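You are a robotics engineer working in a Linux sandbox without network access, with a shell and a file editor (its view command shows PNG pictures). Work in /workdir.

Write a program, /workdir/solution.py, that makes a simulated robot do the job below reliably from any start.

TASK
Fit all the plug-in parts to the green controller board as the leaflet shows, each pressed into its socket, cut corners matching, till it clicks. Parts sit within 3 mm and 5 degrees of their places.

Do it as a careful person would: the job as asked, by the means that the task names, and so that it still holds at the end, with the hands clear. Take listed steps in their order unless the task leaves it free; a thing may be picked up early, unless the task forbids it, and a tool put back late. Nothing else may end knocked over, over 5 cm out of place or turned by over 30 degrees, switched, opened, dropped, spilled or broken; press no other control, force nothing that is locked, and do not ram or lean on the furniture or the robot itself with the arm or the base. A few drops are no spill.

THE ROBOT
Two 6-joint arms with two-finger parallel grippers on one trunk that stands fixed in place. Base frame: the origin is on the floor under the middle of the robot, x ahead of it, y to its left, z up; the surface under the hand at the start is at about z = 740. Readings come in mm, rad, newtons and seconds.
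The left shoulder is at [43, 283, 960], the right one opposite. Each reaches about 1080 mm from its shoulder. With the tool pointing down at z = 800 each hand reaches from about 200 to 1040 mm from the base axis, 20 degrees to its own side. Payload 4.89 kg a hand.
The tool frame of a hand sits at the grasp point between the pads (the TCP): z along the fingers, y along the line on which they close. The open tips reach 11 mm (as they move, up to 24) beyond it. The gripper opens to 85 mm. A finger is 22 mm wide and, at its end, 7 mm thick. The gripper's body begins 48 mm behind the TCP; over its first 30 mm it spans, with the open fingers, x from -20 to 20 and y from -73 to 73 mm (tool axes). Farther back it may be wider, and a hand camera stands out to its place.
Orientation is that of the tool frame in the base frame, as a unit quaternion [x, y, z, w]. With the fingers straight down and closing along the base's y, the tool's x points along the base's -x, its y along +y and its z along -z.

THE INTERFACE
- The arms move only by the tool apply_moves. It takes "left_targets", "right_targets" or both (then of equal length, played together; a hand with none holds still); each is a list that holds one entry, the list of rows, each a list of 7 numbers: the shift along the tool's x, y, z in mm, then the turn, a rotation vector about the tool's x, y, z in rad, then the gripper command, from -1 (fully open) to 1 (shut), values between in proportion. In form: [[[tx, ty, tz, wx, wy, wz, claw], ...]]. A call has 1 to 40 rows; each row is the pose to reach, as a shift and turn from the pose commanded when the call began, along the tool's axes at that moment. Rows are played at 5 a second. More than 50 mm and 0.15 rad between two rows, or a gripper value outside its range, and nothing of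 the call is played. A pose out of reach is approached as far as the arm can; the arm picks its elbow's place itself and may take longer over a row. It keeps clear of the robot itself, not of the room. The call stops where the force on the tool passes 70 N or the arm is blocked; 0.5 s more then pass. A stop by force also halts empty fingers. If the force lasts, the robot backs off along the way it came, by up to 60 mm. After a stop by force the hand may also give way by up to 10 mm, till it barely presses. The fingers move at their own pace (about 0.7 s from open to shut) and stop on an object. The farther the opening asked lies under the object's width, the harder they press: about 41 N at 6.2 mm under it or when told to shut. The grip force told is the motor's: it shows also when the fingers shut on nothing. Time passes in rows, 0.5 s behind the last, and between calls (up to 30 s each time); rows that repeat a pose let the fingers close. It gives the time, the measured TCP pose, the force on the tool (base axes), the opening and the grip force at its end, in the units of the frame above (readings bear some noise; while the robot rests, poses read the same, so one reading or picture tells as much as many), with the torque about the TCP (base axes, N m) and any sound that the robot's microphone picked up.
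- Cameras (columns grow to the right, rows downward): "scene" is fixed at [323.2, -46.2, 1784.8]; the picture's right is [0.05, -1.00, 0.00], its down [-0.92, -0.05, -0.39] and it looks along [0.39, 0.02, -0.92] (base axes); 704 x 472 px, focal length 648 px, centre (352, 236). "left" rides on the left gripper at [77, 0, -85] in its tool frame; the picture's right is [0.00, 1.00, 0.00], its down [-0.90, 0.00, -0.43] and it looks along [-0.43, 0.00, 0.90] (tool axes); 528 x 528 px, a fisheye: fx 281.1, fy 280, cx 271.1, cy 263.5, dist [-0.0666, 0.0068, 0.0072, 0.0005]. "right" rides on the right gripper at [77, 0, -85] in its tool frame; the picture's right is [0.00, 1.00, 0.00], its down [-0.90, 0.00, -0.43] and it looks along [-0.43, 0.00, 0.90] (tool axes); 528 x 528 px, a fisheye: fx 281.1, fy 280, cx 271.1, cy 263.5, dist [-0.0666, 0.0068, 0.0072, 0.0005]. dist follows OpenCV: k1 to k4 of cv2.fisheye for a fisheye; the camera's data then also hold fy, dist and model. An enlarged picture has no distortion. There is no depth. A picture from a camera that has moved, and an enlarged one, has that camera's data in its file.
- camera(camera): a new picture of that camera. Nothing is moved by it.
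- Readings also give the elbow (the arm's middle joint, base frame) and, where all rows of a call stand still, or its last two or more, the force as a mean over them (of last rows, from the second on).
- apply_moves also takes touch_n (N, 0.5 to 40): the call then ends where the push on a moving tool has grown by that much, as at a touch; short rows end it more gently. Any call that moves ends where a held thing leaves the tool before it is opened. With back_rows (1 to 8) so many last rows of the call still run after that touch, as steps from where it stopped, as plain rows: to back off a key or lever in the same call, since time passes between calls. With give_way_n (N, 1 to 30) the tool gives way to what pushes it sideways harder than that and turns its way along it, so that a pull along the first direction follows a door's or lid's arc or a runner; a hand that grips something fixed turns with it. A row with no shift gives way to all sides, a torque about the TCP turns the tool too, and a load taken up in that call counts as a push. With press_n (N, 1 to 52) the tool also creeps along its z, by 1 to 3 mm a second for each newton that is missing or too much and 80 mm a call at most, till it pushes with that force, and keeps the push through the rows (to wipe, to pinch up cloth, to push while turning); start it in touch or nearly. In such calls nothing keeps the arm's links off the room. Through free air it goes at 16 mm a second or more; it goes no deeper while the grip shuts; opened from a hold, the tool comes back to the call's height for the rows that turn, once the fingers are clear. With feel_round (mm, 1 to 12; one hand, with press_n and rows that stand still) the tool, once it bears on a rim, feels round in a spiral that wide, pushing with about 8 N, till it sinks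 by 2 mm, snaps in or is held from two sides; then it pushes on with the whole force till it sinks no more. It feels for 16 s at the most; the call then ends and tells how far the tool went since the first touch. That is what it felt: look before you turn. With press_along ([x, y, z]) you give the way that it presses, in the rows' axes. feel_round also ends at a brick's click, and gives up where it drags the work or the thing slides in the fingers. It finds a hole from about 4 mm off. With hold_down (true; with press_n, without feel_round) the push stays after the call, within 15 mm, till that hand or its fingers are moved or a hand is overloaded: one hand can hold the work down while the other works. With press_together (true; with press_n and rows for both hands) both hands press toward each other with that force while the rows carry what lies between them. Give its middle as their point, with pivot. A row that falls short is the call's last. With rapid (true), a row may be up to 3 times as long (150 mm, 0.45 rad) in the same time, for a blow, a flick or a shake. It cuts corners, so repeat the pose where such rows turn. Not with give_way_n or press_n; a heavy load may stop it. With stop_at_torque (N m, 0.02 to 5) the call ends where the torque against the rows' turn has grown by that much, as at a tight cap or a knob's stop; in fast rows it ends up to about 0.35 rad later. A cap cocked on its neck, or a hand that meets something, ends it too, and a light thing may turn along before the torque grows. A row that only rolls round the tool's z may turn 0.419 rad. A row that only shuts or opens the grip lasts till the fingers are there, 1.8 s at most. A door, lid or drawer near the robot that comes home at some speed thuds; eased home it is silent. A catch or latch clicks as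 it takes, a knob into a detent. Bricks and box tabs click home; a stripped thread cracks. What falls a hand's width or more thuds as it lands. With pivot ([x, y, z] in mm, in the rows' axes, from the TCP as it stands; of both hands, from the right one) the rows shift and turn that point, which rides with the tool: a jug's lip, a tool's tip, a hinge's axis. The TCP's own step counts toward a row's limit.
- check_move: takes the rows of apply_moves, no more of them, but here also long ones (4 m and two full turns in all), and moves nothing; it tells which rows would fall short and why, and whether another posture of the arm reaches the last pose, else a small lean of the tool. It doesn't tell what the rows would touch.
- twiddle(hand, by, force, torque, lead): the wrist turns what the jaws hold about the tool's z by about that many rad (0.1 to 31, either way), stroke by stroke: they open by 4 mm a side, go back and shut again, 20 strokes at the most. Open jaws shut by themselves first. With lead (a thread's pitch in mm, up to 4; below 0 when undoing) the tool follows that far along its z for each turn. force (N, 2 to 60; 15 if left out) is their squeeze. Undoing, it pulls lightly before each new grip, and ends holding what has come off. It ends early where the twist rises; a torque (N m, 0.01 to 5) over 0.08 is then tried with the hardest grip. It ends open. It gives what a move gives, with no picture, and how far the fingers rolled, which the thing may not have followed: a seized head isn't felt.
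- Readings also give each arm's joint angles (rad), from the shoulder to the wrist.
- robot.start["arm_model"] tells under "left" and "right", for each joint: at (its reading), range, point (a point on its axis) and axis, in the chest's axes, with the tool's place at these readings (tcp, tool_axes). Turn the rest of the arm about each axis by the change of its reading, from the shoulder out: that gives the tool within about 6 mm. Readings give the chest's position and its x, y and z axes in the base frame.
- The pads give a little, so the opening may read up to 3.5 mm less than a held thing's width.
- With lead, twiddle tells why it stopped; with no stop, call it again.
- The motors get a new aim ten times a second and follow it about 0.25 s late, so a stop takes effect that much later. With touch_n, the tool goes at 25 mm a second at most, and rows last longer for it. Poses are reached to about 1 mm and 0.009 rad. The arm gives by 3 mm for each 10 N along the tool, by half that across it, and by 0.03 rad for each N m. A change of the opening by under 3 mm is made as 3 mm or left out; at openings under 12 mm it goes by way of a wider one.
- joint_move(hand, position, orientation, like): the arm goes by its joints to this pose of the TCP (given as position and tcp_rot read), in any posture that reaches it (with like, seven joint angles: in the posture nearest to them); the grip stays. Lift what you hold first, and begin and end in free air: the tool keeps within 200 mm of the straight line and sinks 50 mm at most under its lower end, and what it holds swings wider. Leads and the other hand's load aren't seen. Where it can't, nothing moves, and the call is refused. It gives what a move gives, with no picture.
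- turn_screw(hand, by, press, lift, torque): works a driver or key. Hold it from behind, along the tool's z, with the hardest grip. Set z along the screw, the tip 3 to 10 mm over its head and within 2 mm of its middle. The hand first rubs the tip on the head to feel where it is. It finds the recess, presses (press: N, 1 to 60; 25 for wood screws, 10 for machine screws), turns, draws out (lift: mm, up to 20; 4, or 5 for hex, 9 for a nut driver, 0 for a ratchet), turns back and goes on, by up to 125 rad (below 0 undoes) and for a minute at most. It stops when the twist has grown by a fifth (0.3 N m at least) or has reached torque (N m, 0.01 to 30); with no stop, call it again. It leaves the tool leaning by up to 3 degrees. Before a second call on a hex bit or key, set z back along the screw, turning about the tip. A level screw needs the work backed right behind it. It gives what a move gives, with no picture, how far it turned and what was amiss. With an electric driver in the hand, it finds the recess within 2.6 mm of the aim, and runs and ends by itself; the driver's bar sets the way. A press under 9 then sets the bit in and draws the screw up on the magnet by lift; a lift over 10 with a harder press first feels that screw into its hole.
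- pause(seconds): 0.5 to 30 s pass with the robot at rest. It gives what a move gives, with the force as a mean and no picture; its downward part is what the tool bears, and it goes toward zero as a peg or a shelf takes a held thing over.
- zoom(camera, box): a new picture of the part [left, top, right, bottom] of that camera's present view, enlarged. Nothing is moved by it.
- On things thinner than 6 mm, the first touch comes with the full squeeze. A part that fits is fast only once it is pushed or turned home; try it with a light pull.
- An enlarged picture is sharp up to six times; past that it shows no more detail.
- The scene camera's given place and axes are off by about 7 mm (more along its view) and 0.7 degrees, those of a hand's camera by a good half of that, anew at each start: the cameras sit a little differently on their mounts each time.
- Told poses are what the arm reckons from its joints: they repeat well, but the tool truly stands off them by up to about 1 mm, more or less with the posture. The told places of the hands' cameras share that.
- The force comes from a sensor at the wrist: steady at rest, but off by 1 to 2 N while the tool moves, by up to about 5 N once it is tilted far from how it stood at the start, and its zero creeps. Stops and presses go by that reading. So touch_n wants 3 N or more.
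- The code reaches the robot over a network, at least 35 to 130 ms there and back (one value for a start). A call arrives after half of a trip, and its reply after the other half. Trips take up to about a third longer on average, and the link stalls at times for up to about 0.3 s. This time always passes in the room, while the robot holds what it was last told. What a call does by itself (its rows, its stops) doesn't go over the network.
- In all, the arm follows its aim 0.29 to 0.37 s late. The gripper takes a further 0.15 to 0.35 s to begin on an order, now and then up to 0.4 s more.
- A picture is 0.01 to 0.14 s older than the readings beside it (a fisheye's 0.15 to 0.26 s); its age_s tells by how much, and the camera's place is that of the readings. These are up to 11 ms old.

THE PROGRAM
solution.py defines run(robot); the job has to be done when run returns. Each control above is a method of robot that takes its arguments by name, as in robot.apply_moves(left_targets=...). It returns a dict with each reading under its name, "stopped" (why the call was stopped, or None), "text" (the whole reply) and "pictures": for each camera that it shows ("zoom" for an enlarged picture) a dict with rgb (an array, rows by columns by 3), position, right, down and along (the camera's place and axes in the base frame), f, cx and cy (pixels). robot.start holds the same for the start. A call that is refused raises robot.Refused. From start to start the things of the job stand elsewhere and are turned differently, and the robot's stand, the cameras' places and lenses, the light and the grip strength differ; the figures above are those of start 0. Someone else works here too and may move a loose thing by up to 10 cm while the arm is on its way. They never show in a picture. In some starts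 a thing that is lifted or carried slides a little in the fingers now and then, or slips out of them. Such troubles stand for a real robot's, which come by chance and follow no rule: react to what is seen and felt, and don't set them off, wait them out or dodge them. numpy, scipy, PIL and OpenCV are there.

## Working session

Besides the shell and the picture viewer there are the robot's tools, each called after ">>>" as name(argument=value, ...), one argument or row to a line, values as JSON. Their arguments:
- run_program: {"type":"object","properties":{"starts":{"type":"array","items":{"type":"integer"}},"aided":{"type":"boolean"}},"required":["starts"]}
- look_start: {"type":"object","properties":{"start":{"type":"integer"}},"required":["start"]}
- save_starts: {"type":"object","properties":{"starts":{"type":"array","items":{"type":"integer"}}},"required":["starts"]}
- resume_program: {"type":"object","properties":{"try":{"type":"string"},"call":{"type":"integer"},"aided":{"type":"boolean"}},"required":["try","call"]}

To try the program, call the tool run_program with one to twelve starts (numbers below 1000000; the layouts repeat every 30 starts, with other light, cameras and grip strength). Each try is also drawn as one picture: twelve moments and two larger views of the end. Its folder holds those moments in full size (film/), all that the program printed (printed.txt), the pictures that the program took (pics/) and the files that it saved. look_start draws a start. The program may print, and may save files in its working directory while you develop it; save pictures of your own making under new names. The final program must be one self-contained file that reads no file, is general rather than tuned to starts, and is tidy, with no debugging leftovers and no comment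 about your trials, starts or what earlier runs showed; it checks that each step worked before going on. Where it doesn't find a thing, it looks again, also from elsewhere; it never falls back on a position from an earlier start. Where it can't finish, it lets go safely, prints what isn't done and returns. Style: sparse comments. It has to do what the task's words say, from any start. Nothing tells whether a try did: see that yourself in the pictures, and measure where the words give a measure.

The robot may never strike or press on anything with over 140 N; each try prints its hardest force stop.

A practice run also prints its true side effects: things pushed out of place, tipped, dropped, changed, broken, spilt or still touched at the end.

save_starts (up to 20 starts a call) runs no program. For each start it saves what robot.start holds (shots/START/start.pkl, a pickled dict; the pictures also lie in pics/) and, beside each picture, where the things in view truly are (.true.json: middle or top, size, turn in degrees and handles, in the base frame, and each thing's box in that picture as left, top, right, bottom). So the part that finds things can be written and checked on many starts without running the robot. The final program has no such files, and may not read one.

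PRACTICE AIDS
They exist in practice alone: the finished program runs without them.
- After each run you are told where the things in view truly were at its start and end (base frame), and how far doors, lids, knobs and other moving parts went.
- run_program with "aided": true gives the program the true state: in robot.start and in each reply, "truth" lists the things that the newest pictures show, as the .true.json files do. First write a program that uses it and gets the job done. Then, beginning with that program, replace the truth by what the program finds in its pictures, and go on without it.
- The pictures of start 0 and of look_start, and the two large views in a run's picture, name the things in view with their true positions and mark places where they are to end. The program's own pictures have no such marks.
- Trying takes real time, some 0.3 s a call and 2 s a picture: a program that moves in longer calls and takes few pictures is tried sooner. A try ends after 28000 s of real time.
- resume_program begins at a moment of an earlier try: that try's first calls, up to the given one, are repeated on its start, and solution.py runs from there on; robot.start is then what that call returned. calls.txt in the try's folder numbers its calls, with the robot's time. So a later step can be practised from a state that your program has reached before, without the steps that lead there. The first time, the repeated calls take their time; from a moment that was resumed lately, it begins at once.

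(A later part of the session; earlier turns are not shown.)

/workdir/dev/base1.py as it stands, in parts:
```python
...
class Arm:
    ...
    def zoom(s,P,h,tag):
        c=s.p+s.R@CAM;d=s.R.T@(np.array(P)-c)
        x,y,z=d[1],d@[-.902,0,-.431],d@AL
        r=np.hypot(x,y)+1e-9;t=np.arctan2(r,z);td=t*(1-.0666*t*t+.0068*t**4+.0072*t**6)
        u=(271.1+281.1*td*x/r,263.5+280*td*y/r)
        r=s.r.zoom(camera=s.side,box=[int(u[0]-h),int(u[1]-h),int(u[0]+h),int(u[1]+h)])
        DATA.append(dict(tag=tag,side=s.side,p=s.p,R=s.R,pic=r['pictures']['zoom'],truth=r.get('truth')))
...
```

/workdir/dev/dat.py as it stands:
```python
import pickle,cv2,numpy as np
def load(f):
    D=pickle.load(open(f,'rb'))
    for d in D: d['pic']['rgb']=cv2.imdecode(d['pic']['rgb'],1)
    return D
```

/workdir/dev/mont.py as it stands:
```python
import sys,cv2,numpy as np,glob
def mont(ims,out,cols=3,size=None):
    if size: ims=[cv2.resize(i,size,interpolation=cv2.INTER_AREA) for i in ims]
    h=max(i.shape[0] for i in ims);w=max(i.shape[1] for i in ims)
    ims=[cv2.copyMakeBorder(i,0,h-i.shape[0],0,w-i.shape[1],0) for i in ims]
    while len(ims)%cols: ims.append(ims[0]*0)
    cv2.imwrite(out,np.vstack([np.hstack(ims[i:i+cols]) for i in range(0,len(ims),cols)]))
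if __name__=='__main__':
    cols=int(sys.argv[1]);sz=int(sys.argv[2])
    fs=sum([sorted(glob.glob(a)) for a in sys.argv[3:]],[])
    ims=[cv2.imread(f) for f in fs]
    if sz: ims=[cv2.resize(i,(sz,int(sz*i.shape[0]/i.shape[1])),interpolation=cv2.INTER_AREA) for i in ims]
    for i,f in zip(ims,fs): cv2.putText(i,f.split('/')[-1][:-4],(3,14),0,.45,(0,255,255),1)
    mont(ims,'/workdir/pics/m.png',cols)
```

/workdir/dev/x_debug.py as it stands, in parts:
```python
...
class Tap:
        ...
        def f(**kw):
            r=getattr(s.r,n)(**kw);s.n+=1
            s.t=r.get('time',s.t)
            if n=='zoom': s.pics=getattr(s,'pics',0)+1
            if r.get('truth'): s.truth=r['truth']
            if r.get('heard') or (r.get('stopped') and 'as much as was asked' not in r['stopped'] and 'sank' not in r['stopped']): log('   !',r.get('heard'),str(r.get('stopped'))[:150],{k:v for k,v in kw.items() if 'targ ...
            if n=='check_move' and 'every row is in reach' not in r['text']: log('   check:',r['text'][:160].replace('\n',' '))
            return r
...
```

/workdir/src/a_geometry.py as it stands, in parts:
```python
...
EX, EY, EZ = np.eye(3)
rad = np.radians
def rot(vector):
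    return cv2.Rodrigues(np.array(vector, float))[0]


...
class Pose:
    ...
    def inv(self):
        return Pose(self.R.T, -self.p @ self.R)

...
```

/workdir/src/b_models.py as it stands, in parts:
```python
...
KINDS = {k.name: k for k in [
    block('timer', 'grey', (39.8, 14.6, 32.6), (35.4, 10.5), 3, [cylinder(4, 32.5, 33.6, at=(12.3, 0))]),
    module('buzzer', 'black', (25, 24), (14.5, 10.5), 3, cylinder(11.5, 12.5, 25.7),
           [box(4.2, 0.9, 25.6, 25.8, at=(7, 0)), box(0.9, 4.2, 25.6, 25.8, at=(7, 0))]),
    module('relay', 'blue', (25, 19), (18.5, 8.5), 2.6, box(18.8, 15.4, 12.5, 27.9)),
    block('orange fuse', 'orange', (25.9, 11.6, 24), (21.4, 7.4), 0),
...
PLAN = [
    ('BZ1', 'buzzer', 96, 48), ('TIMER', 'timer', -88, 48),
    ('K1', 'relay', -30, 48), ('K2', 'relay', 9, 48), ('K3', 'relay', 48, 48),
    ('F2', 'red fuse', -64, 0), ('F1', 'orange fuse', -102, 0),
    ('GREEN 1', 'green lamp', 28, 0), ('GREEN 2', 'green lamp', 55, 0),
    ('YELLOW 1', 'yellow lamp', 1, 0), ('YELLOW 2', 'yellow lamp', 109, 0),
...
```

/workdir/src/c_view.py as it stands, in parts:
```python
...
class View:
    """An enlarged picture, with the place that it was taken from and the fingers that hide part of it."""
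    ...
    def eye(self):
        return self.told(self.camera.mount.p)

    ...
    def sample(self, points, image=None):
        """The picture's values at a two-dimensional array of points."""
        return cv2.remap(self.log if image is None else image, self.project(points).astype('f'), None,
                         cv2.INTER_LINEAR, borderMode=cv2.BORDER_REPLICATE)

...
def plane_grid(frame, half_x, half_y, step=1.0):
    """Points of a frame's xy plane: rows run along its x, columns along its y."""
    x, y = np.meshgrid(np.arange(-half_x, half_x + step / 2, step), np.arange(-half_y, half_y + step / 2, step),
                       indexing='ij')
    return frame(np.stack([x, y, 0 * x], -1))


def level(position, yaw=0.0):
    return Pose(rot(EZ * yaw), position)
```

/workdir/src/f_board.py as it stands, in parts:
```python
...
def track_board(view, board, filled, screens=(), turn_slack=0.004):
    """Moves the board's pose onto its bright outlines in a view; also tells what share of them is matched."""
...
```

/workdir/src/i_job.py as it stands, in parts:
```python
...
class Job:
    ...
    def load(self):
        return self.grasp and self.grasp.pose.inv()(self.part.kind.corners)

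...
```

```bash
cd /workdir; wc runs/014_start0/log.txt; head -90 runs/014_start0/log.txt | cut -c1-190
```

```text
  3091  84094 415675 runs/014_start0/log.txt
  59.2 #50 p24   feel True -2.9 [-0.2 -0.2  0.5]
  61.9 #51 p24 table left 740.06
  77.0 #63 p28 calib 4 [662.2   9.2 767.6] True [ 1.6 -3.2 -2.8] [-0.2 -0.1 -0. ]
  90.9 #68 p28   feel True -2.8 [ 0.5 -0.1  0.3]
  93.5 #69 p28 table right 740.14
 108.6 #81 p32 calib 4 [662.6  10.3 767.6] True [-0.2  4.3  3.3] [-0.3 -0.1  0.2]
 108.6 #81 p32 survey cpu 61 18 lack []
 108.6 #81 p32 ===== BZ1
 150.2 #89 p34 examine buzzer [799.9 189.2 753. ] up [-0. -0.  1.] e0.78 c0.41 2 moved [0.1 0.4 0. ]  err [-0.1 -0.8  0. ] tilt 0/1
 150.2 #90 p34 plan left fit [799.9 189.2 753. ] w23.0 f20 gap11 lean1 up cpu 0.1
 156.2 #93 p35   last e0.75 c0.34 [ 0.2  0.1 -0. ] err [ 0.1 -0.7 -0. ] tilt 0/1
 161.1 #95 p35   feel False 0.5 [ 0.4 -0.3  0.5]
 165.5 #97 p35   took w22.8
 169.2 #100 p36   hold e0.79 c0.28 [-0.7  0.3  0. ] [0.  0.5 0.5] err [ 0.4 -1.  -0.8] tilt 0/1 cpu 0.5
 169.2 #100 p36   track [0.1 0.  0. ] 0.00 deg share 1.00
 174.5 #102 p36   feel True -1.5 [0.  0.1 0.7]
 177.5 #103 p36    ! snap stopped in row 2 (left hand): it sank and bears again, or is held from two sides; the commanded pose is now the measured one {'press_n': 12, 'feel_round': 3}
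 177.5 #103 p36   press 12 True [ 0.2 -0.5 -5.1] [-0.1  0.2  1.4]
 177.5 #103 p36   enter (True, True) [ 0.2 -0.1 -6.6]
 180.5 #106 p37   seated True e0.77 c0.17 [-0.2 -0.3 -0.1] err [ 0.3 -0.8  0.1] tilt 0/0
 180.5 #106 p37 ===== TIMER
 191.5 #114 p39 examine timer [ 713.5 -333.6  751.9] up [ 0.   1.  -0.3] e0.74 c0.66 2 moved [-0.  -0.5 -0.4]  err [ 0.5 -0.6 -0.1] tilt 106/106
 191.5 #115 p39 plan right shift [ 713.5 -333.6  751.9] w39.8 f27 gap10 lean6 up cpu 2.7
 200.6 #118 p40   last e0.81 c0.72 [-0.5 -0.2  0. ] err [-0.  -0.7 -0.1] tilt 106/106
 205.5 #120 p40   feel False 0.2 [-0.3 -0.3  0.3]
 210.6 #122 p40   took w40.0
 210.6 #123 p41   hold e0.70 c0.53 [ 0.2 -0.3 -0.1] [0.3 0.3 0. ] err [ 0.3 -0.4  0.5] tilt 106/106 cpu 0.4
 214.2 #126 p42   hold e0.69 c0.74 [-0.5 -0.1  0.4] [ 0.2 -0.1  0.2] err [-0.   0.1 -0.6] tilt 90/90 cpu 0.4
 219.5 #128 p42   feel True -0.1 [-0.3 -0.4  1.1]
 223.8 #131 p42 plan right stand [512.  -24.  747.4] w39.8 f25 gap10 lean45 up cpu 0.6
 228.3 #134 p43   last e0.67 c0.76 [0.5 0.3 0. ] err [0.5 0.3 0.4] tilt 90/90
 233.3 #136 p43   feel False 0.4 [ 0.  -1.1  0. ]
 238.3 #138 p43   took w40.0
 238.3 #139 p44   hold e0.64 c0.73 [-2.  -0.1  3.4] [ 0.1  9.4 -0.2] err [ 0.5  1.8 -4. ] tilt 90/100 cpu 0.4
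 240.9 #142 p45   hold e0.70 c0.74 [ 0.2  0.1 -0.3] [ 0.1 -1.   0.2] err [ 0.6  0.2 -3.9] tilt 80/89 cpu 0.3
 246.6 #144 p45   feel True -2.2 [-0.7 -1.2 -0.1]
 250.8 #147 p45 plan right stand [512.  -24.  747.4] w39.8 f25 gap10 lean45 up cpu 0.2
 253.8 #150 p46   last e0.69 c0.74 [-0.8 -1.   0. ] err [0.2 0.  0.5] tilt 90/90
 258.8 #152 p46   feel False 0.6 [-0.5 -0.9 -0.4]
 263.3 #154 p46   took w40.0
 263.3 #155 p47   hold e0.64 c0.73 [-0.5 -0.5  1.5] [-0.7  3.6 -0.6] err [ 0.1  0.7 -1.3] tilt 90/94 cpu 0.4
 269.1 #158 p48   hold e0.68 c0.54 [-1.9  0.1  3.5] [0.  4.1 0.3] err [-0.8 -5.  -1.2] tilt 5/4 cpu 0.3
 274.7 #161 p49   hold e0.70 c0.74 [ 1.2 -0.  -1.7] [ 0.6  0.2 -0.4] err [ 0.5  0.5 -2.7] tilt 82/90 cpu 0.3
 276.7 #164 p50   hold e0.66 c0.73 [-0.1  0.4 -0.3] [ 0.4 -0.3  0.4] err [ 0.6  0.  -3.3] tilt 81/90 cpu 0.3
 282.4 #166 p50   feel True -1.6 [ 0.2 -1.   0.9]
 286.6 #169 p50 plan right stand [512.  -20.  747.4] w39.8 f25 gap10 lean45 up cpu 0.2
 289.5 #172 p51   last e0.69 c0.74 [-0.2 -1.   0. ] err [0.8 0.  0.4] tilt 90/90
 294.4 #174 p51   feel False 0.2 [-0.2 -1.7  0. ]
 298.6 #176 p51   took w40.0
 298.6 #177 p52   hold e0.66 c0.73 [-1.6 -0.3  3.6] [-0.   9.6 -0.4] err [ 1.2  1.7 -3.7] tilt 90/100 cpu 0.3
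 300.9 #180 p53   hold e0.70 c0.75 [ 0.2 -0.  -0.6] [-0.1 -0.9  0.2] err [ 0.3  0.4 -3.7] tilt 81/89 cpu 0.3
 306.8 #182 p53   feel True -2.2 [-0.3 -0.5  1. ]
 311.0 #185 p53 plan right stand [512.  -24.  747.4] w39.8 f25 gap10 lean45 up cpu 0.3
 314.2 #188 p54   last e0.67 c0.73 [-0.5 -1.3  0. ] err [ 0.5 -0.3  0.4] tilt 90/90
 319.1 #190 p54   feel False -0.2 [-0.9 -1.5 -0.1]
 323.3 #192 p54   took w40.0
 323.3 #193 p55   hold e0.66 c0.72 [-1.4 -0.3  3.2] [ 0.2  9.6 -0.5] err [ 1.5  0.9 -3.2] tilt 90/100 cpu 0.4
 325.7 #196 p56   hold e0.69 c0.74 [ 0.6 -0.  -0.5] [-0.  -1.3  0.2] err [ 0.8  1.  -2.6] tilt 80/89 cpu 0.4
 331.5 #198 p56   feel True -1.3 [-0.7 -0.7  0.8]
 335.6 #201 p56 plan right stand [512.  -24.  747.4] w39.8 f25 gap10 lean45 up cpu 0.3
 338.7 #204 p57   last e0.68 c0.74 [-0.5 -1.3  0. ] err [ 0.5 -0.3  0.4] tilt 90/90
 343.8 #206 p57   feel False -0.1 [ 0.  -1.  -0.4]
 348.7 #208 p57   took w40.0
 348.7 #209 p58   hold e0.68 c0.73 [-1.1 -0.5  2.3] [-0.3  4.5 -0.5] err [ 0.6  0.8 -2.3] tilt 90/95 cpu 0.4
 354.4 #212 p59   hold e0.67 c0.52 [-1.6  0.3  2.6] [0.1 3.6 0.6] err [-0.6 -5.2 -1.2] tilt 5/4 cpu 0.4
 360.1 #215 p60   hold e0.68 c0.75 [ 1.1  0.1 -1.6] [ 0.6  0.3 -0.3] err [ 1.2  0.4 -3.5] tilt 81/90 cpu 0.4
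 362.3 #218 p61   hold e0.68 c0.74 [ 0.1 -0.2 -0.5] [-0.2 -0.6 -0.1] err [ 0.5 -0.1 -3.1] tilt 81/89 cpu 0.4
 368.1 #220 p61   feel True -1.7 [-0.2 -1.2  1.3]
 372.2 #223 p61 plan right stand [512.  -16.  747.4] w39.8 f25 gap10 lean45 up cpu 0.3
 375.3 #226 p62   last e0.69 c0.74 [-0.  -1.1  0. ] err [-0.  -0.1  0.4] tilt 90/90
 380.2 #228 p62   feel False -0.0 [-1.2 -0.8  0.5]
 385.1 #230 p62   took w40.0
 385.1 #231 p63   hold e0.65 c0.73 [-0.6 -0.5  1.4] [-0.8  4.3 -0.5] err [ 0.4  0.6 -1.3] tilt 90/94 cpu 0.3
 390.9 #234 p64   hold e0.65 c0.53 [-1.   0.1  1.6] [0.1 0.  0.2] err [-0.3 -3.4 -1.4] tilt 4/0 cpu 0.4
 392.9 #237 p65   hold e0.69 c0.58 [-0.9  0.   2. ] [0.1 5.2 0.2] err [-1.7 -5.6 -1.6] tilt 4/5 cpu 0.4
 398.6 #240 p66   hold e0.69 c0.75 [ 1.5  0.2 -2. ] [ 0.6 -0.8 -0.2] err [ 0.2  0.7 -3.4] tilt 81/89 cpu 0.4
 406.2 #244 p66   feel True -1.9 [-0.6 -1.3  0.3]
 410.4 #247 p66 plan right stand [512.    4.  747.4] w39.8 f25 gap10 lean45 up cpu 0.3
 413.4 #250 p67   last e0.68 c0.73 [-0.5 -1.1  0. ] err [ 0.5 -0.1  0.4] tilt 90/90
 418.4 #252 p67   feel False 0.0 [-0.3 -1.5  0.3]
 423.3 #254 p67   took w40.0
 423.3 #255 p68   hold e0.66 c0.73 [-1.  -0.4  1.3] [-0.8  3.8 -0.6] err [ 0.5  0.3 -1.1] tilt 90/94 cpu 0.4
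 429.0 #258 p69   hold e0.68 c0.58 [-2.   0.3  3.5] [0.3 4.1 0.3] err [-1.6 -5.2 -1.5] tilt 4/4 cpu 0.4
 434.7 #261 p70   hold e0.68 c0.74 [ 1.5 -0.3 -1.4] [ 0.1  0.7 -0.4] err [ 0.4  1.2 -3.3] tilt 82/91 cpu 0.4
 436.8 #264 p71   hold e0.68 c0.75 [ 0.3  0.2 -0.6] [ 0.2 -0.7  0.1] err [ 0.8  0.7 -2.9] tilt 81/89 cpu 0.3
 442.6 #266 p71   feel True -1.7 [-0.9 -1.7  0.5]
 447.2 #269 p71 plan right stand [512.   -4.  747.4] w39.8 f25 gap10 lean45 up cpu 0.2
 450.1 #272 p72   last e0.68 c0.73 [-0.5 -1.3  0. ] err [ 0.5 -0.3  0.4] tilt 90/90
 455.0 #274 p72   feel False -0.1 [-0.8 -1.4  0.5]
 460.0 #276 p72   took w40.0
```

View /workdir/runs/014_start0/film.png

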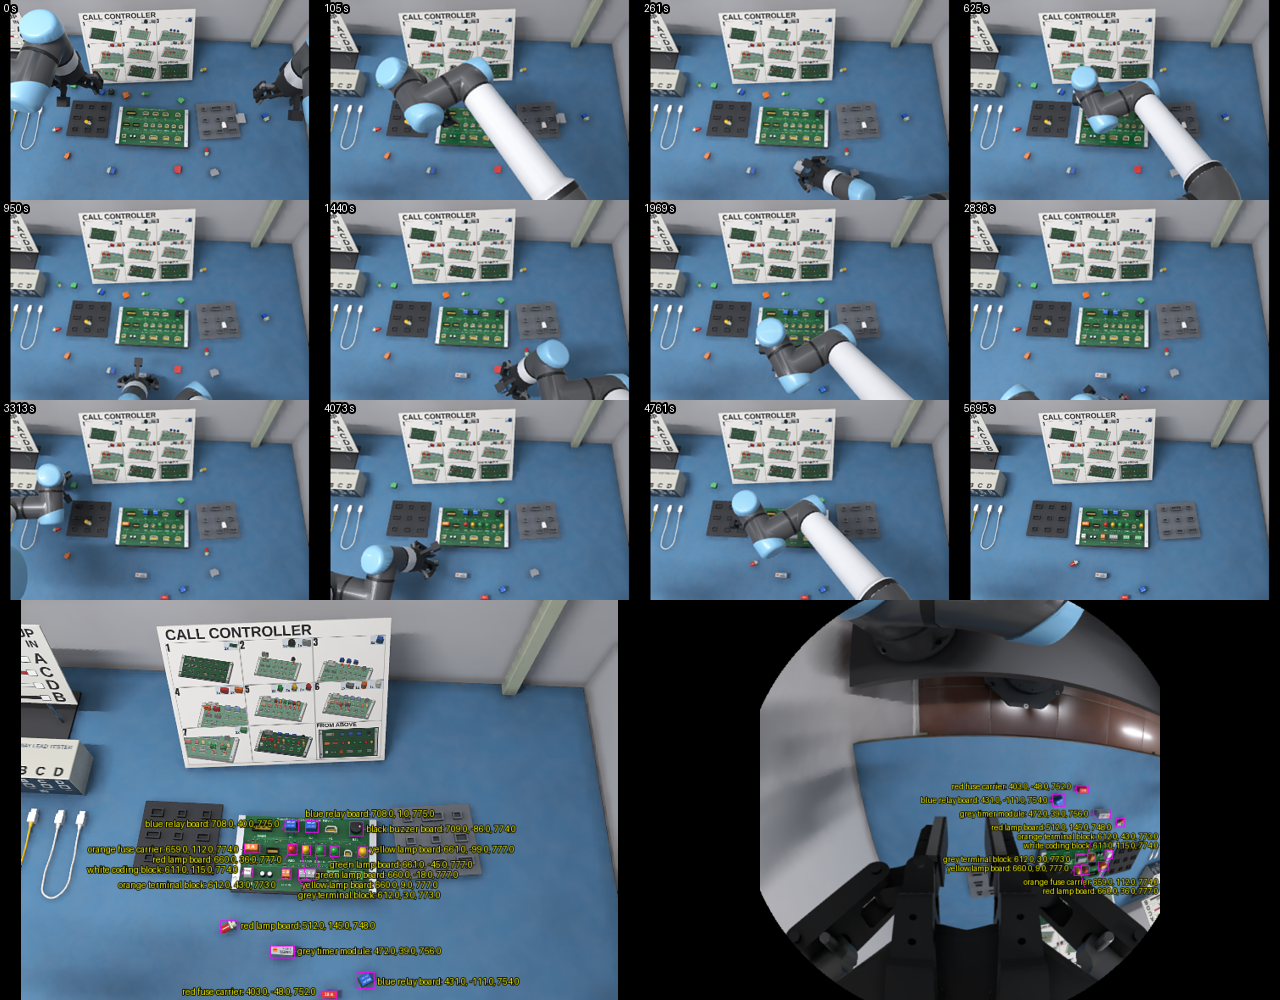

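```bash
cd /workdir/runs/014_start0; grep -n "=====" log.txt | awk '{printf "%s %s %s %s| ", $2,$4,$6,$7}'; echo; grep -E "enter|track|RECOVER|press|seated|=====|  ! |check:" log.txt | cut -c1-150 | sed 's/stopped in row.*is now the measured one//' | awk 'NR>6' | head -120; ls pics | wc -l; ls pics | head -5
```

```text
108.6 p32 BZ1 | 180.5 p37 TIMER | 967.0 p126 K1 | #650 =====  | #692 =====  | #1147 =====  | #3004 =====  | #3239 ===== 1 | #3329 ===== 2 | #3392 ===== 1 | #3466 ===== 2 | #3618 ===== 1 | #3689 ===== 2 | #4137 ===== KEYS | #4238 ===== V IN| #4363 =====  | #4412 ===== A | #4916 ===== B | 
 180.5 #106 p37 ===== TIMER
 495.3 #298 p77   track [-0.  -0.5  0. ] 0.03 deg share 1.00
 506.0 #301 p77   press 12 False [-0.8 -0.1 -2.1] [-0.1 -0.3  1.1]
 506.0 #301 p77   enter (np.False_, False) [-0.6 -0.3 -0.5]
 509.1 #305 p78   track [ 0.2 -0.1  0. ] 0.01 deg share 1.00
 520.1 #308 p78   press 12 False [-0.5 -0.2 -1.1] [-0.7 -0.3  1.8]
 520.1 #308 p78   enter (np.False_, False) [-0.4 -0.2 -0.7]
 527.8 #312 p79   track [-0.1  1.   0. ] -0.05 deg share 0.93
 538.2 #315 p79   press 12 False [-0.2 -1.4  0.3] [-0.1  0.4  1.4]
 538.2 #315 p79   enter (np.False_, False) [-0.1 -1.5  1.2]
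 541.1 #319 p80   track [-0.4 -0.3  0. ] -0.01 deg share 0.94
 559.0 #324 p80   press 12 False [-0.6  9.6 -0.3] [-0.8  0.   0.7]
 559.0 #324 p80   enter (np.False_, False) [-0.5  9.5  0.1]
 560.6 #325 p80 RECOVER the timer doesn't go in fit e0.56 c0.18 best e0.74 c0.66
 588.3 #345 p84   track [0.1 0.1 0. ] -0.01 deg share 1.00
 599.5 #348 p84   press 12 False [0. 0. 0.] [ 0.3 -1.3  1.7]
 599.5 #348 p84   enter (np.False_, False) [0.1 0.2 0.3]
 602.6 #352 p85   track [0.2 0.1 0. ] -0.01 deg share 1.00
 630.5 #359 p85   press 12 False [-1.5 -0.8  0.3] [0.5 1.9 4.5]
 630.5 #359 p85   enter (np.False_, False) [-1.5 -0.7  0.1]
 632.1 #361 p85    check: right hand would fall short: row 12 (row 12: joint 6 at its end (1 is at the shoulder); short by 2.0 mm and 1.152 rad; anoth
 632.1 #362 p85    check: right hand would fall short: row 10, 11 (row 10: joint 6 at its end (1 is at the shoulder); short by 2.0 mm and 1.152 rad; a
 632.1 #363 p85    check: right hand would fall short: row 11, 12, 13 (row 11: joint 6 at its end (1 is at the shoulder); short by 3.0 mm and 1.152 ra
 632.1 #364 p85    check: right hand would fall short: row 12, 13, 14, 15, 16 (row 12: joint 6 at its end (1 is at the shoulder); short by 2.0 mm and 
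 632.1 #365 p85    check: right hand would fall short: row 13, 14, 15, 16 (row 13: joint 6 at its end (1 is at the shoulder); short by 5.0 mm and 1.22
 632.1 #366 p85    check: right hand would fall short: row 14, 15, 16, 17, 18 (row 14: joint 6 at its end (1 is at the shoulder); short by 5.0 mm and 
 632.1 #367 p85    check: right hand would fall short: row 11, 12, 13, 14, 15 (row 11: joint 6 at its end (1 is at the shoulder); short by 6.0 mm and 
 632.1 #368 p85    check: right hand would fall short: row 13, 14, 15, 16, 17, 18 (row 13: joint 6 at its end (1 is at the shoulder); short by 8.0 mm 
 632.1 #369 p85    check: right hand would fall short: row 13, 14, 15, 16, 17, 18 (row 13: joint 6 at its end (1 is at the shoulder); short by 6.0 mm 
 632.1 #370 p85    check: right hand would fall short: row 13, 14, 15, 16, 17, 18, 19 (row 13: joint 6 at its end (1 is at the shoulder); short by 3.0
 632.1 #371 p85    check: right hand would fall short: row 14, 15, 16, 17, 18, 19, 20, 21 (row 14: joint 6 at its end (1 is at the shoulder); short by
 632.1 #372 p85    check: right hand would fall short: row 13, 14, 15, 16, 17, 18, 19 (row 13: joint 6 at its end (1 is at the shoulder); short by 13.
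 632.1 #372 p85 RECOVER no free way for the arm fit e0.51 c0.18 best e0.74 c0.66
 658.4 #390 p88    check: right hand would fall short: row 12 (row 12: joint 6 at its end (1 is at the shoulder); short by 4.0 mm and 1.134 rad; anoth
 658.4 #391 p88    check: right hand would fall short: row 10, 11 (row 10: joint 6 at its end (1 is at the shoulder); short by 5.0 mm and 1.134 rad; a
 658.4 #392 p88    check: right hand would fall short: row 11, 12, 13 (row 11: joint 6 at its end (1 is at the shoulder); short by 4.0 mm and 1.134 ra
 658.4 #393 p88    check: right hand would fall short: row 13, 14, 15, 16, 17 (row 13: joint 6 at its end (1 is at the shoulder); short by 5.0 mm and 
 658.4 #394 p88    check: right hand would fall short: row 12, 13, 14, 15, 16 (row 12: joint 6 at its end (1 is at the shoulder); short by 6.0 mm and 
 658.4 #395 p88    check: right hand would fall short: row 13, 14, 15, 16, 17, 18 (row 13: joint 6 at its end (1 is at the shoulder); short by 6.0 mm 
 658.4 #396 p88    check: right hand would fall short: row 10, 11, 12, 13, 14, 15 (row 10: joint 6 at its end (1 is at the shoulder); short by 3.0 mm 
 658.4 #397 p88    check: right hand would fall short: row 12, 13, 14, 15, 16, 17, 18 (row 12: joint 6 at its end (1 is at the shoulder); short by 6.0
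 658.4 #398 p88    check: right hand would fall short: row 11, 12, 13, 14, 15, 16 (row 11: joint 6 at its end (1 is at the shoulder); short by 6.0 mm 
 658.4 #399 p88    check: right hand would fall short: row 11, 12, 13, 14, 15, 16, 17 (row 11: joint 6 at its end (1 is at the shoulder); short by 3.0
 658.4 #400 p88    check: right hand would fall short: row 12, 13, 14, 15, 16, 17, 18, 19 (row 12: joint 6 at its end (1 is at the shoulder); short by
 658.4 #401 p88    check: right hand would fall short: row 14, 15, 16, 17, 18, 19, 20, 21, 22 (row 14: joint 6 at its end (1 is at the shoulder); shor
 658.4 #401 p88 RECOVER no free way for the arm fit e0.76 c0.49 best e0.74 c0.66
 967.0 #602 p126 ===== K1
1029.3 #640 p134   track [-0.2 -0.6  0. ] 0.02 deg share 1.00
1040.6 #643 p134   press 12 False [-0.5 -0.1 -3.1] [1.1 0.  1.5]
1040.6 #643 p134   enter (np.True_, False) [-0.9  0.2 -5.7]
1043.0 #644 p134    ! snap None {'press_n': 18}
1047.1 #647 p134   press 18 True [ 0.5 -0.2 -1.8] [ 2.6 -0.1  3.5]
1050.7 #650 p135   seated True e0.78 c0.16 [-0.1 -0.2 -0.6] err [ 0.2 -1.3  0.2] tilt 0/0
1050.7 #650 p135 ===== K2
1105.7 #686 p143   track [-0.1  0.2  0. ] -0.01 deg share 0.99
1113.2 #689 p143    ! snap stopped in row 2 (left hand): it sank and bears again, or is held from two sides; the commanded pose is now the measured on
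1113.2 #689 p143   press 12 True [ 0.3 -0.2 -5.3] [-0.8 -0.1  0.7]
1113.2 #689 p143   enter (True, True) [ 0.6 -0.2 -7.3]
1116.0 #692 p144   seated True e0.73 c0.15 [-0.2  0.1 -0.5] err [ 0.  -1.1  0.2] tilt 0/0
1116.0 #692 p144 ===== K3
1174.2 #725 p150    check: right hand would fall short: row 12, 13, 14 (row 12: joint 6 at its end (1 is at the shoulder); short by 5.0 mm and 1.815 r
1174.2 #726 p150    check: right hand would fall short: row 10, 11, 12 (row 10: joint 6 at its end (1 is at the shoulder); short by 6.0 mm and 1.676 r
1174.2 #727 p150    check: right hand would fall short: row 12, 13, 14, 15 (row 12: joint 6 at its end (1 is at the shoulder); short by 6.0 mm and 1.5
1174.2 #728 p150    check: right hand would fall short: row 13, 14, 15, 16, 17, 18 (row 13: joint 6 at its end (1 is at the shoulder); short by 6.0 mm
1174.2 #729 p150    check: right hand would fall short: row 11, 12, 13, 14, 15, 16 (row 11: joint 6 at its end (1 is at the shoulder); short by 10.0 m
1174.2 #730 p150    check: right hand would fall short: row 11, 12, 13, 14, 15, 16 (row 11: joint 6 at its end (1 is at the shoulder); short by 2.0 mm
1174.2 #731 p150    check: right hand would fall short: row 12, 13, 14, 15, 16, 17, 18 (row 12: joint 6 at its end (1 is at the shoulder); short by 2.
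1174.2 #732 p150    check: right hand would fall short: row 10, 11, 12, 13, 14, 15 (row 10: joint 6 at its end (1 is at the shoulder); short by 1.0 mm
1174.2 #733 p150    check: right hand would fall short: row 12, 13, 14, 15, 16, 17, 18 (row 12: joint 6 at its end (1 is at the shoulder); short by 1.
1174.2 #734 p150    check: right hand would fall short: row 13, 14, 15, 16, 17, 18, 19, 20 (row 13: joint 6 at its end (1 is at the shoulder); short b
1174.2 #735 p150    check: right hand would fall short: row 13, 14, 15, 16, 17, 18, 19 (row 13: joint 6 at its end (1 is at the shoulder); short by 2.
1174.2 #736 p150    check: right hand would fall short: row 11, 12, 13, 14, 15, 16 (row 11: joint 6 at its end (1 is at the shoulder); short by 2.0 mm
1174.2 #737 p150    check: right hand would fall short: row 12, 13, 14, 15, 16, 17, 18 (row 12: joint 6 at its end (1 is at the shoulder); short by 2.
1174.2 #738 p150    check: right hand would fall short: row 12, 13, 14, 15, 16, 17, 18, 19, 20 (row 12: joint 6 at its end (1 is at the shoulder); sho
1174.2 #739 p150    check: right hand would fall short: row 13, 14, 15, 16, 17, 18, 19, 20, 21, 22 (row 13: joint 6 at its end (1 is at the shoulder);
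1174.2 #739 p150 RECOVER no free way for the arm fit e0.66 c0.14 best e0.78 c0.70
1188.5 #749 p152    check: right hand would fall short: row 12 (row 12: joint 6 at its end (1 is at the shoulder); short by 2.0 mm and 1.641 rad; anot
1188.5 #750 p152    check: right hand would fall short: row 10, 11 (row 10: joint 6 at its end (1 is at the shoulder); short by 2.0 mm and 1.641 rad; 
1188.5 #751 p152    check: right hand would fall short: row 11, 12, 13 (row 11: joint 6 at its end (1 is at the shoulder); short by 4.0 mm and 1.641 r
1188.5 #752 p152    check: right hand would fall short: row 12, 13, 14, 15, 16 (row 12: joint 6 at its end (1 is at the shoulder); short by 2.0 mm and
1188.5 #753 p152    check: right hand would fall short: row 15, 16, 17, 18, 19, 20 (row 15: joint 6 at its end (1 is at the shoulder); short by 9.0 mm
1188.5 #754 p152    check: right hand would fall short: row 11, 12 (row 11: joint 6 at its end (1 is at the shoulder); short by 7.0 mm and 1.745 rad; 
1188.5 #755 p152    check: right hand would fall short: row 12, 13, 14 (row 12: joint 6 at its end (1 is at the shoulder); short by 7.0 mm and 1.745 r
1188.5 #756 p152    check: right hand would fall short: row 12, 13, 14, 15, 16 (row 12: joint 6 at its end (1 is at the shoulder); short by 2.0 mm and
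1188.5 #757 p152    check: right hand would fall short: row 15, 16, 17, 18, 19, 20 (row 15: joint 6 at its end (1 is at the shoulder); short by 7.0 mm
1188.5 #758 p152    check: right hand would fall short: row 13, 14, 15, 16, 17, 18 (row 13: joint 6 at its end (1 is at the shoulder); short by 7.0 mm
1188.5 #759 p152    check: right hand would fall short: row 12, 13, 14, 15 (row 12: joint 6 at its end (1 is at the shoulder); short by 1.0 mm and 1.9
1188.5 #760 p152    check: right hand would fall short: row 13, 14, 15, 16, 17 (row 13: joint 6 at its end (1 is at the shoulder); short by 1.0 mm and
1188.5 #761 p152    check: right hand would fall short: row 14, 15, 16, 17, 18, 19 (row 14: joint 6 at its end (1 is at the shoulder); short by 4.0 mm
1188.5 #762 p152    check: right hand would fall short: row 12, 13, 14, 15, 16, 17 (row 12: joint 6 at its end (1 is at the shoulder); short by 4.0 mm
1188.5 #763 p152    check: right hand would fall short: row 14, 15, 16, 17, 18, 19, 20 (row 14: joint 6 at its end (1 is at the shoulder); short by 8.
1201.4 #772 p153    check: right hand would fall short: row 12, 13, 14 (row 12: joint 6 at its end (1 is at the shoulder); short by 6.0 mm and 1.798 r
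1201.4 #773 p153    check: right hand would fall short: row 10, 11, 12 (row 10: joint 6 at its end (1 is at the shoulder); short by 8.0 mm and 1.676 r
1201.4 #774 p153    check: right hand would fall short: row 12, 13, 14, 15 (row 12: joint 6 at its end (1 is at the shoulder); short by 8.0 mm and 1.5
1201.4 #775 p153    check: right hand would fall short: row 13, 14, 15, 16, 17, 18 (row 13: joint 6 at its end (1 is at the shoulder); short by 8.0 mm
1201.4 #776 p153    check: right hand would fall short: row 11, 12, 13, 14, 15, 16 (row 11: joint 6 at its end (1 is at the shoulder); short by 12.0 m
1201.4 #777 p153    check: right hand would fall short: row 12, 13, 14, 15, 16, 17 (row 12: joint 6 at its end (1 is at the shoulder); short by 1.0 mm
1201.4 #778 p153    check: right hand would fall short: row 12, 13, 14, 15, 16, 17, 18 (row 12: joint 6 at its end (1 is at the shoulder); short by 1.
1201.4 #779 p153    check: right hand would fall short: row 11, 12, 13, 14, 15, 16 (row 11: joint 6 at its end (1 is at the shoulder); short by 1.0 mm
1201.4 #780 p153    check: right hand would fall short: row 11, 12, 13, 14, 15, 16, 17, 18 (row 11: joint 6 at its end (1 is at the shoulder); short b
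1201.4 #781 p153    check: right hand would fall short: row 12, 13, 14, 15, 16, 17, 18, 19, 20 (row 12: joint 6 at its end (1 is at the shoulder); sho
1201.4 #782 p153    check: right hand would fall short: row 13, 14, 15, 16, 17, 18, 19 (row 13: joint 6 at its end (1 is at the shoulder); short by 2.
1201.4 #783 p153    check: right hand would fall short: row 10, 11, 12, 13, 14, 15 (row 10: joint 6 at its end (1 is at the shoulder); short by 2.0 mm
1201.4 #784 p153    check: right hand would fall short: row 11, 12, 13, 14, 15, 16, 17 (row 11: joint 6 at its end (1 is at the shoulder); short by 2.
1201.4 #785 p153    check: right hand would fall short: row 12, 13, 14, 15, 16, 17, 18, 19, 20 (row 12: joint 6 at its end (1 is at the shoulder); sho
1201.4 #786 p153    check: right hand would fall short: row 13, 14, 15, 16, 17, 18, 19, 20, 21, 22 (row 13: joint 6 at its end (1 is at the shoulder);
1201.4 #786 p153 RECOVER no free way for the arm fit e0.65 c0.13 best e0.78 c0.70
1227.6 #804 p156    check: right hand would fall short: row 13, 14 (row 13: joint 6 at its end (1 is at the shoulder); short by 4.0 mm and 1.553 rad; 
1227.6 #805 p156    check: right hand would fall short: row 10, 11, 12 (row 10: joint 6 at its end (1 is at the shoulder); short by 6.0 mm and 1.676 r
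1227.6 #806 p156    check: right hand would fall short: row 12, 13, 14, 15 (row 12: joint 6 at its end (1 is at the shoulder); short by 6.0 mm and 1.5
1227.6 #807 p156    check: right hand would fall short: row 13, 14, 15, 16, 17, 18 (row 13: joint 6 at its end (1 is at the shoulder); short by 6.0 mm
1227.6 #808 p156    check: right hand would fall short: row 12, 13, 14, 15, 16 (row 12: joint 6 at its end (1 is at the shoulder); short by 7.0 mm and
1227.6 #809 p156    check: right hand would fall short: row 12, 13, 14, 15, 16 (row 12: joint 6 at its end (1 is at the shoulder); short by 1.0 mm and
1227.6 #810 p156    check: right hand would fall short: row 13, 14, 15, 16, 17, 18 (row 13: joint 6 at its end (1 is at the shoulder); short by 1.0 mm
1227.6 #811 p156    check: right hand would fall short: row 10, 11, 12, 13, 14, 15 (row 10: joint 6 at its end (1 is at the shoulder); short by 2.0 mm
1227.6 #812 p156    check: right hand would fall short: row 12, 13, 14, 15, 16, 17, 18 (row 12: joint 6 at its end (1 is at the shoulder); short by 1.
1227.6 #813 p156    check: right hand would fall short: row 13, 14, 15, 16, 17, 18, 19, 20 (row 13: joint 6 at its end (1 is at the shoulder); short b
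1227.6 #814 p156    check: right hand would fall short: row 14, 15, 16, 17, 18, 19, 20 (row 14: joint 6 at its end (1 is at the shoulder); short by 2.
1227.6 #815 p156    check: right hand would fall short: row 11, 12, 13, 14, 15, 16 (row 11: joint 6 at its end (1 is at the shoulder); short by 1.0 mm
1227.6 #816 p156    check: right hand would fall short: row 12, 13, 14, 15, 16, 17, 18 (row 12: joint 6 at its end (1 is at the shoulder); short by 1.
1384
000_left.json
000_left.png
000_right.json
000_right.png
000_scene.json
```

```bash
cd /workdir/runs/014_start0; grep "check:" log.txt | grep -v "joint 6" | cut -c1-200 | head -3; grep -B6 "enter" log.txt | grep -E "hold|enter|feel|track" | awk '{t=$1+0} (t>490&&t<520)||(t>580&&t<600)||(t>1900 && t<3500)' | cut -c1-135 | awk '{$2="";print}' | head -60
```

```text
495.3  p77 hold e0.65 c0.36 [ 0.5 -0. -0.7] [-0.2 0.5 -0.4] err [ 0.1 -0.1 -0.2] tilt 1/1 cpu 0.3
495.3  p77 track [-0. -0.5 0. ] 0.03 deg share 1.00
499.8  p77 feel True 1.6 [-1.4 -0.2 0.6]
506.0  p77 enter (np.False_, False) [-0.6 -0.3 -0.5]
509.1  p78 hold e0.71 c0.37 [-0. -0.2 0. ] [-0.2 0.1 0.1] err [ 0.1 -0.1 0.7] tilt 0/0 cpu 0.3
509.1  p78 track [ 0.2 -0.1 0. ] 0.01 deg share 1.00
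513.9  p78 feel True 0.4 [ 0.1 -0.4 1.3]
581.4  p83 feel False -0.2 [ 0.1 -0.5 0.9]
588.3  p84 hold e0.62 c0.22 [ 0. 0.2 -0.3] [ 0.5 0.3 -0.1] err [ 0. 0. -0.5] tilt 1/1 cpu 0.3
588.3  p84 track [0.1 0.1 0. ] -0.01 deg share 1.00
593.2  p84 feel True 0.3 [-0.3 0.3 1.8]
599.5  p84 enter (np.False_, False) [0.1 0.2 0.3]
1902.1  p234 enter (np.False_, False) [-0.4 -1. -1.9]
1905.2  p235 hold e0.65 c0.48 [-0.5 0. 0.3] [0. 0.1 0.2] err [ 1. 1. -1.9] tilt 1/0 cpu 0.2
1905.2  p235 track [0. 0.2 0. ] 0.19 deg share 0.85
1909.8  p235 feel True -0.2 [-0.7 -0.6 0.6]
1917.5  p235 enter (np.False_, False) [-0.8 1.7 -2.3]
1920.7  p236 hold e0.67 c0.51 [-0.3 -0. 0.6] [-0. 1.7 -0. ] err [ 0.6 1.4 -2. ] tilt 2/2 cpu 0.2
1920.7  p236 track [-0. 0.1 0. ] 0.11 deg share 0.90
1925.9  p236 feel True -1.4 [-0.5 -0.4 1. ]
1933.9  p236 enter (np.False_, False) [-0.6 0.5 -2.7]
1937.0  p237 hold e0.66 c0.44 [ 1.2 -0. -1.1] [-0.3 2.1 0. ] err [ 0.5 0.4 -1.2] tilt 4/2 cpu 0.3
1937.0  p237 track [ 0.2 -0.1 0. ] 0.09 deg share 0.93
1942.0  p237 feel True -0.3 [-1.2 0.1 0.3]
1949.1  p237 enter (np.False_, False) [-0.7 -1.9 -1.8]
1972.5  p240 feel False 0.6 [-0.2 -0.7 0.5]
1978.8  p241 hold e0.61 c0.45 [-0.3 0.2 1. ] [-0.1 1.8 1.4] err [ 0.7 0.8 -1.3] tilt 0/2 cpu 0.3
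1978.8  p241 track [-0.4 -0.1 0. ] 0.03 deg share 0.91
1983.8  p241 feel True -0.9 [-0.4 0. 0.6]
1991.1  p241 enter (np.False_, False) [-0.5 -0.9 -1.8]
1994.2  p242 hold e0.68 c0.45 [ 1.1 -0.2 -1.1] [-0.5 1.9 -0.1] err [ 0.5 -0.9 0.5] tilt 2/2 cpu 0.3
1994.2  p242 track [0.2 0.2 0. ] 0.04 deg share 0.93
1999.3  p242 feel True -0.9 [-0.6 -1. 0.9]
2005.2  p242 enter (np.False_, False) [-0.4 -2.7 -0.5]
2008.3  p243 hold e0.67 c0.49 [-1.3 0. 0.6] [ 0.3 -1.9 0.2] err [ 1.1 0.8 -0.3] tilt 4/2 cpu 0.3
2008.3  p243 track [0.1 0.1 0. ] 0.04 deg share 0.91
2013.1  p243 feel True 0.2 [-0.6 -0.3 0.9]
2021.3  p243 enter (np.False_, False) [-0.8 0.8 -1.4]
2024.4  p244 hold e0.70 c0.53 [-1.1 0. 1.7] [-0.1 0. -0.1] err [ 0.7 2. -2.3] tilt 2/0 cpu 0.3
2024.4  p244 track [-0. -0. 0.] 0.00 deg share 0.93
2029.7  p244 feel True -2.0 [-0.8 -0.5 0.8]
2037.0  p244 enter (np.True_, False) [-0.3 2.4 -3.4]
2105.6  p250 feel False -0.3 [-0.9 -1. 0.2]
2110.3  p251 hold e0.57 c0.51 [-0.3 -0.2 0.3] [-0.3 -2.3 0.2] err [ 0.2 -1.5 -5.6] tilt 34/2 cpu 0.2
2110.3  p251 track [ 0.3 -0.9 0. ] 0.02 deg share 1.00
2115.8  p251 feel True -3.2 [-0.8 -1.1 0.2]
2123.1  p251 enter (np.True_, False) [-1. 0.1 -5.4]
2295.0  p272 feel False -0.0 [0.2 0.8 1.1]
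2303.2  p273 hold e0.71 c0.62 [-1.2 0.2 0.6] [ 0.9 0.3 -0.1] err [-0.3 -0.7 -0.3] tilt 0/1 cpu 0.2
2303.2  p273 track [-1.9 -0.3 0. ] 0.38 deg share 0.94
2308.4  p273 feel True -0.2 [-0.2 0.6 0.1]
2315.4  p273 enter (np.False_, False) [-1.4 -0.3 -1.7]
2318.7  p274 hold e0.69 c0.62 [-0.2 0. 0.5] [ 0.1 0.1 -0.1] err [ 0.2 -1.9 -1.3] tilt 1/0 cpu 0.2
2318.7  p274 track [-0. 0.2 0. ] 0.25 deg share 1.00
2323.3  p274 feel True -0.3 [-1. 0.7 0.5]
2330.8  p274 enter (np.False_, False) [-1.2 0.1 -1.7]
2333.9  p275 hold e0.71 c0.61 [-0.4 -0. 0.2] [-0.1 0.1 -0.1] err [-0.3 -1.7 -0.7] tilt 1/0 cpu 0.2
2333.9  p275 track [ 0. -0.1 0. ] 0.10 deg share 1.00
2338.4  p275 feel True -0.1 [-1.1 0.3 0. ]
2345.8  p275 enter (np.False_, False) [-1. -1.6 -2. ]
```

```bash
cd /workdir/runs/014_start0; ls pics | grep png | sed -n '4,6p;80,81p'; python3 - <<'EOF'
import glob,sys,cv2
sys.path.insert(0,'/workdir/dev');from mont import mont
F=[f for f in sorted(glob.glob('pics/*.png'),key=lambda f:int(f.split('/')[1].split('_')[0]))][3:]
print(len(F),F[43],F[76])
mont([cv2.imread(F[i-1]) for i in (44,77,78,235,251,273)],'/workdir/pics/m.png',3)
EOF
```

```text
006_zoom.png
007_zoom.png
010_zoom.png
1216_zoom.png
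1220_zoom.png
689 pics/165_zoom.png pics/337_zoom.png
```

View /workdir/pics/m.png

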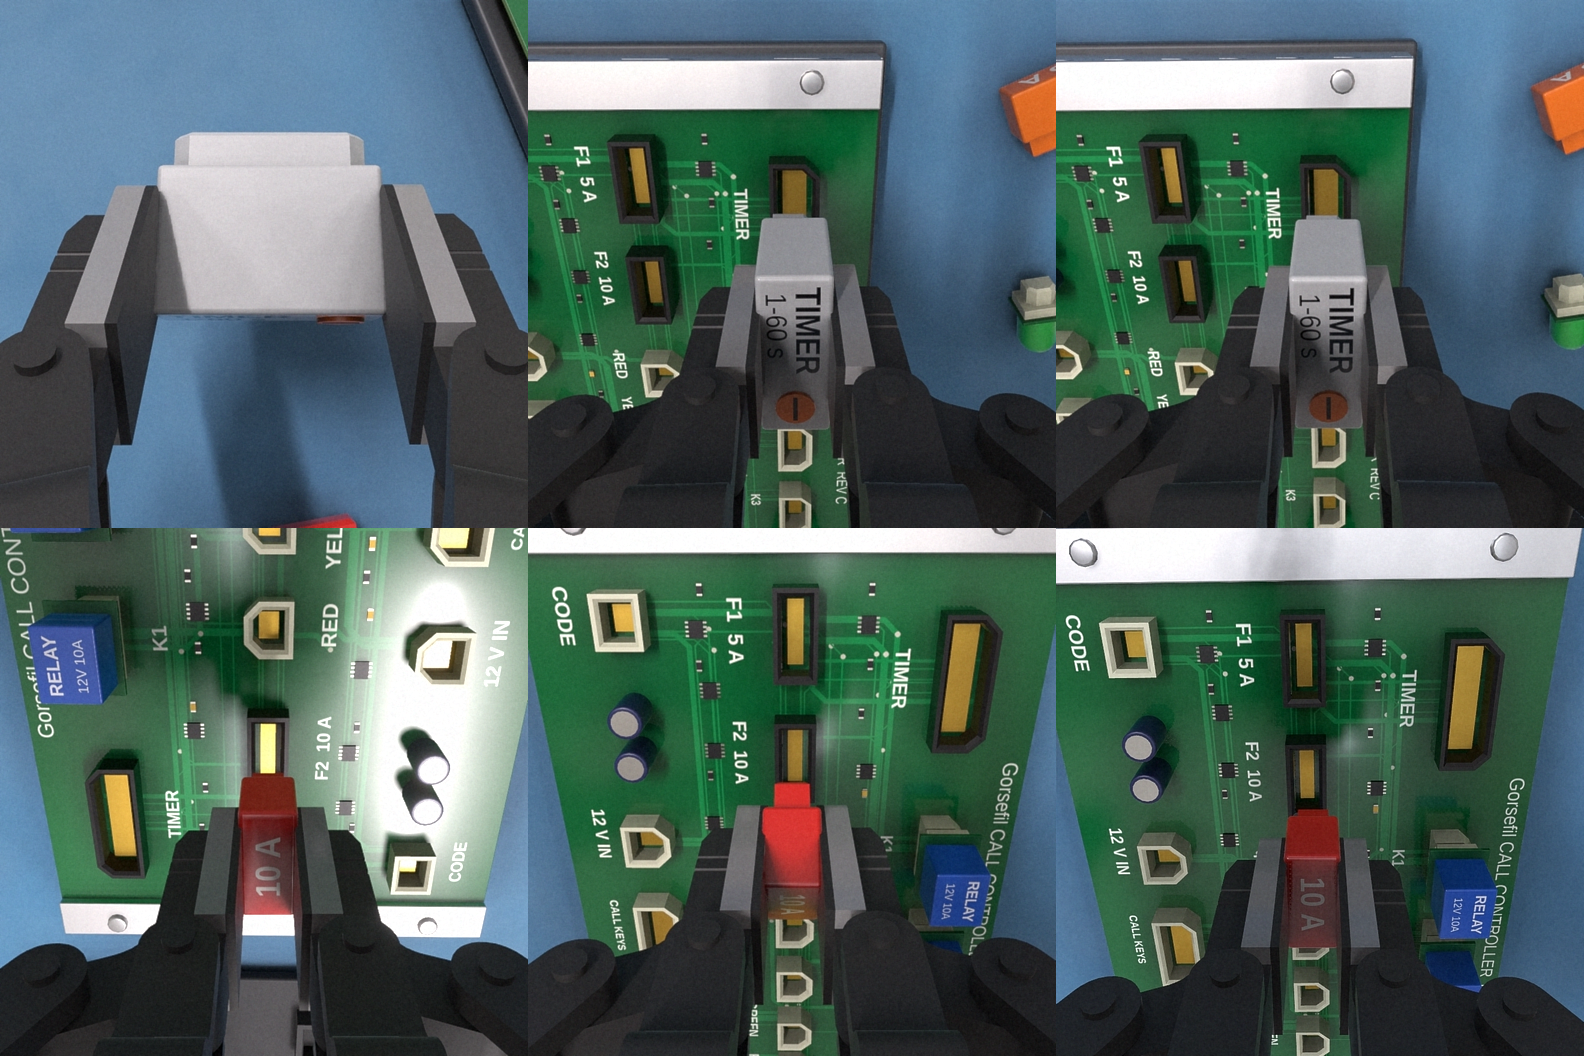

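```bash
cd /workdir/dev; export OMP_NUM_THREADS=1 OPENBLAS_NUM_THREADS=1; cat >> lib.py <<'EOF'
import json
def run_view(folder,i,mount=None):
    F=[f for f in sorted(glob.glob(f'/workdir/runs/{folder}/pics/*zoom.png'),key=lambda f:int(f.split('/')[-1].split('_')[0]))]
    j=json.load(open(F[i-1][:-4]+'.json'));j['rgb']=cv2.imread(F[i-1])[:,:,::-1]
    class C: pass
    C.mount=mount or Pose(np.eye(3),np.zeros(3));C.cast=np.zeros(2)
    return j,C
EOF
python3 - <<'EOF'
from lib import *
st=pickle.load(open('/workdir/shots/0/start.pkl','rb'))
T=json.load(open(glob.glob('/workdir/shots/0/pics/*scene.true.json')[0]))
T=T if isinstance(T,list) else list(T.values())[0]
print({t['name']:t['size'] for t in T})
j,C=run_view('014_start0',251);print({k:v for k,v in j.items() if k!='rgb'})
EOF
```

```text
Traceback (most recent call last):
  File "<stdin>", line 5, in <module>
TypeError: 'float' object is not iterable
```

```bash
cd /workdir/dev; export OMP_NUM_THREADS=1 OPENBLAS_NUM_THREADS=1; python3 - <<'EOF'
from lib import *
T=json.load(open(glob.glob('/workdir/shots/0/pics/*scene.true.json')[0]))
T=[v for v in T.values() if isinstance(v,list) and v and isinstance(v[0],dict)][0]
print({t['name']:t['size'] for t in T})
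j,C=run_view('014_start0',251);print({k:v for k,v in j.items() if k!='rgb'})
EOF
```

```text
{'grey timer module': [40.0, 15.0, 33.0], 'blue relay board': [25.0, 19.0, 28.0], 'black buzzer board': [25.0, 24.0, 26.0], 'orange fuse carrier': [26.0, 12.0, 24.0], 'red fuse carrier': [26.0, 12.0, 24.0], 'red lamp board': [17.0, 16.0, 31.0], 'yellow lamp board': [17.0, 16.0, 31.0], 'green lamp board': [17.0, 16.0, 31.0], 'white coding block': [15.0, 13.0, 25.0], 'orange terminal block': [15.0, 15.0, 24.0], 'grey terminal block': [30.0, 15.0, 24.0]}
{'position': [658.6, 150.6, 917.3], 'right': [0.9999, 0.0158, -0.0047], 'down': [0.0164, -0.9042, 0.4269], 'along': [0.0025, -0.4269, -0.9043], 'f': 551.6, 'cx': 261.4, 'cy': 233.1, 'age_s': 0.203}
```

```bash
cd /workdir/dev; export OMP_NUM_THREADS=1 OPENBLAS_NUM_THREADS=1; grep "plan .* fit" ../runs/014_start0/log.txt | awk '{printf "%s:%s ", $3,$5}' | cut -c1-400; cat > t10.py <<'EOF'
from lib import *
M={'left':Pose(rot(rad([-.2,-.1,0])),[1.6,-3.2,-2.8]),'right':Pose(rot(rad([-.3,-.1,.2])),[-.2,4.3,3.3])}
ims=[]
for i,s in ((235,'right'),(251,'right'),(273,'right')):
    j,C=run_view('014_start0',i,M[s]);v=View(j,C)
    b=level([662.6,10.3,767.6],-np.pi/2)
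    for k in range(2): b,sh=track_board(v,b,['K1','K2','BZ1'],turn_slack=.02)
    print(i,b.p,sh)
    fr=b*level([-78,10,0])*Pose(rot(EZ*-np.pi/2),[0,0,0])
    g=plane_grid(fr,55,45,.15);im=np.clip((np.exp(v.sample(g))-20)/255,0,1)**.6*255;im=im.astype('uint8')[:,:,::-1].copy()
    for l,n,x,y in PLAN:
        k=KINDS[n];pl=k.solids[0][1];ring=pl[pl[:,2]==pl[:,2].max()][:,:2]
        for r,c in((k.rim,(255,0,255)),(ring,(255,255,0))):
            q=(fr.inv()*b)(np.c_[r+(x,y),np.zeros(len(r))]);q=((q[:,:2]+[55,45])/.15)[:,::-1]
            cv2.polylines(im,[(q*16).astype(int)],True,c,1,cv2.LINE_AA,4)
    ims.append(im)
mont(ims,'../pics/m.png',3)
EOF
python3 t10.py
```

```text
p34:left p75:right p82:right p87:right p132:left p141:left p149:right p152:right p155:right p225:right p232:right p239:right p249:right p271:left p350:left p357:left p364:left p379:left p390:left p405:left p416:right p424:right p431:right p529:right p542:left p550:right p662:right p686:left 
235 [660.84  10.47 767.6 ] 0.7792792792792793
251 [661.18   9.22 767.6 ] 0.6731301939058172
273 [660.84   8.62 767.6 ] 0.2809917355371901
```

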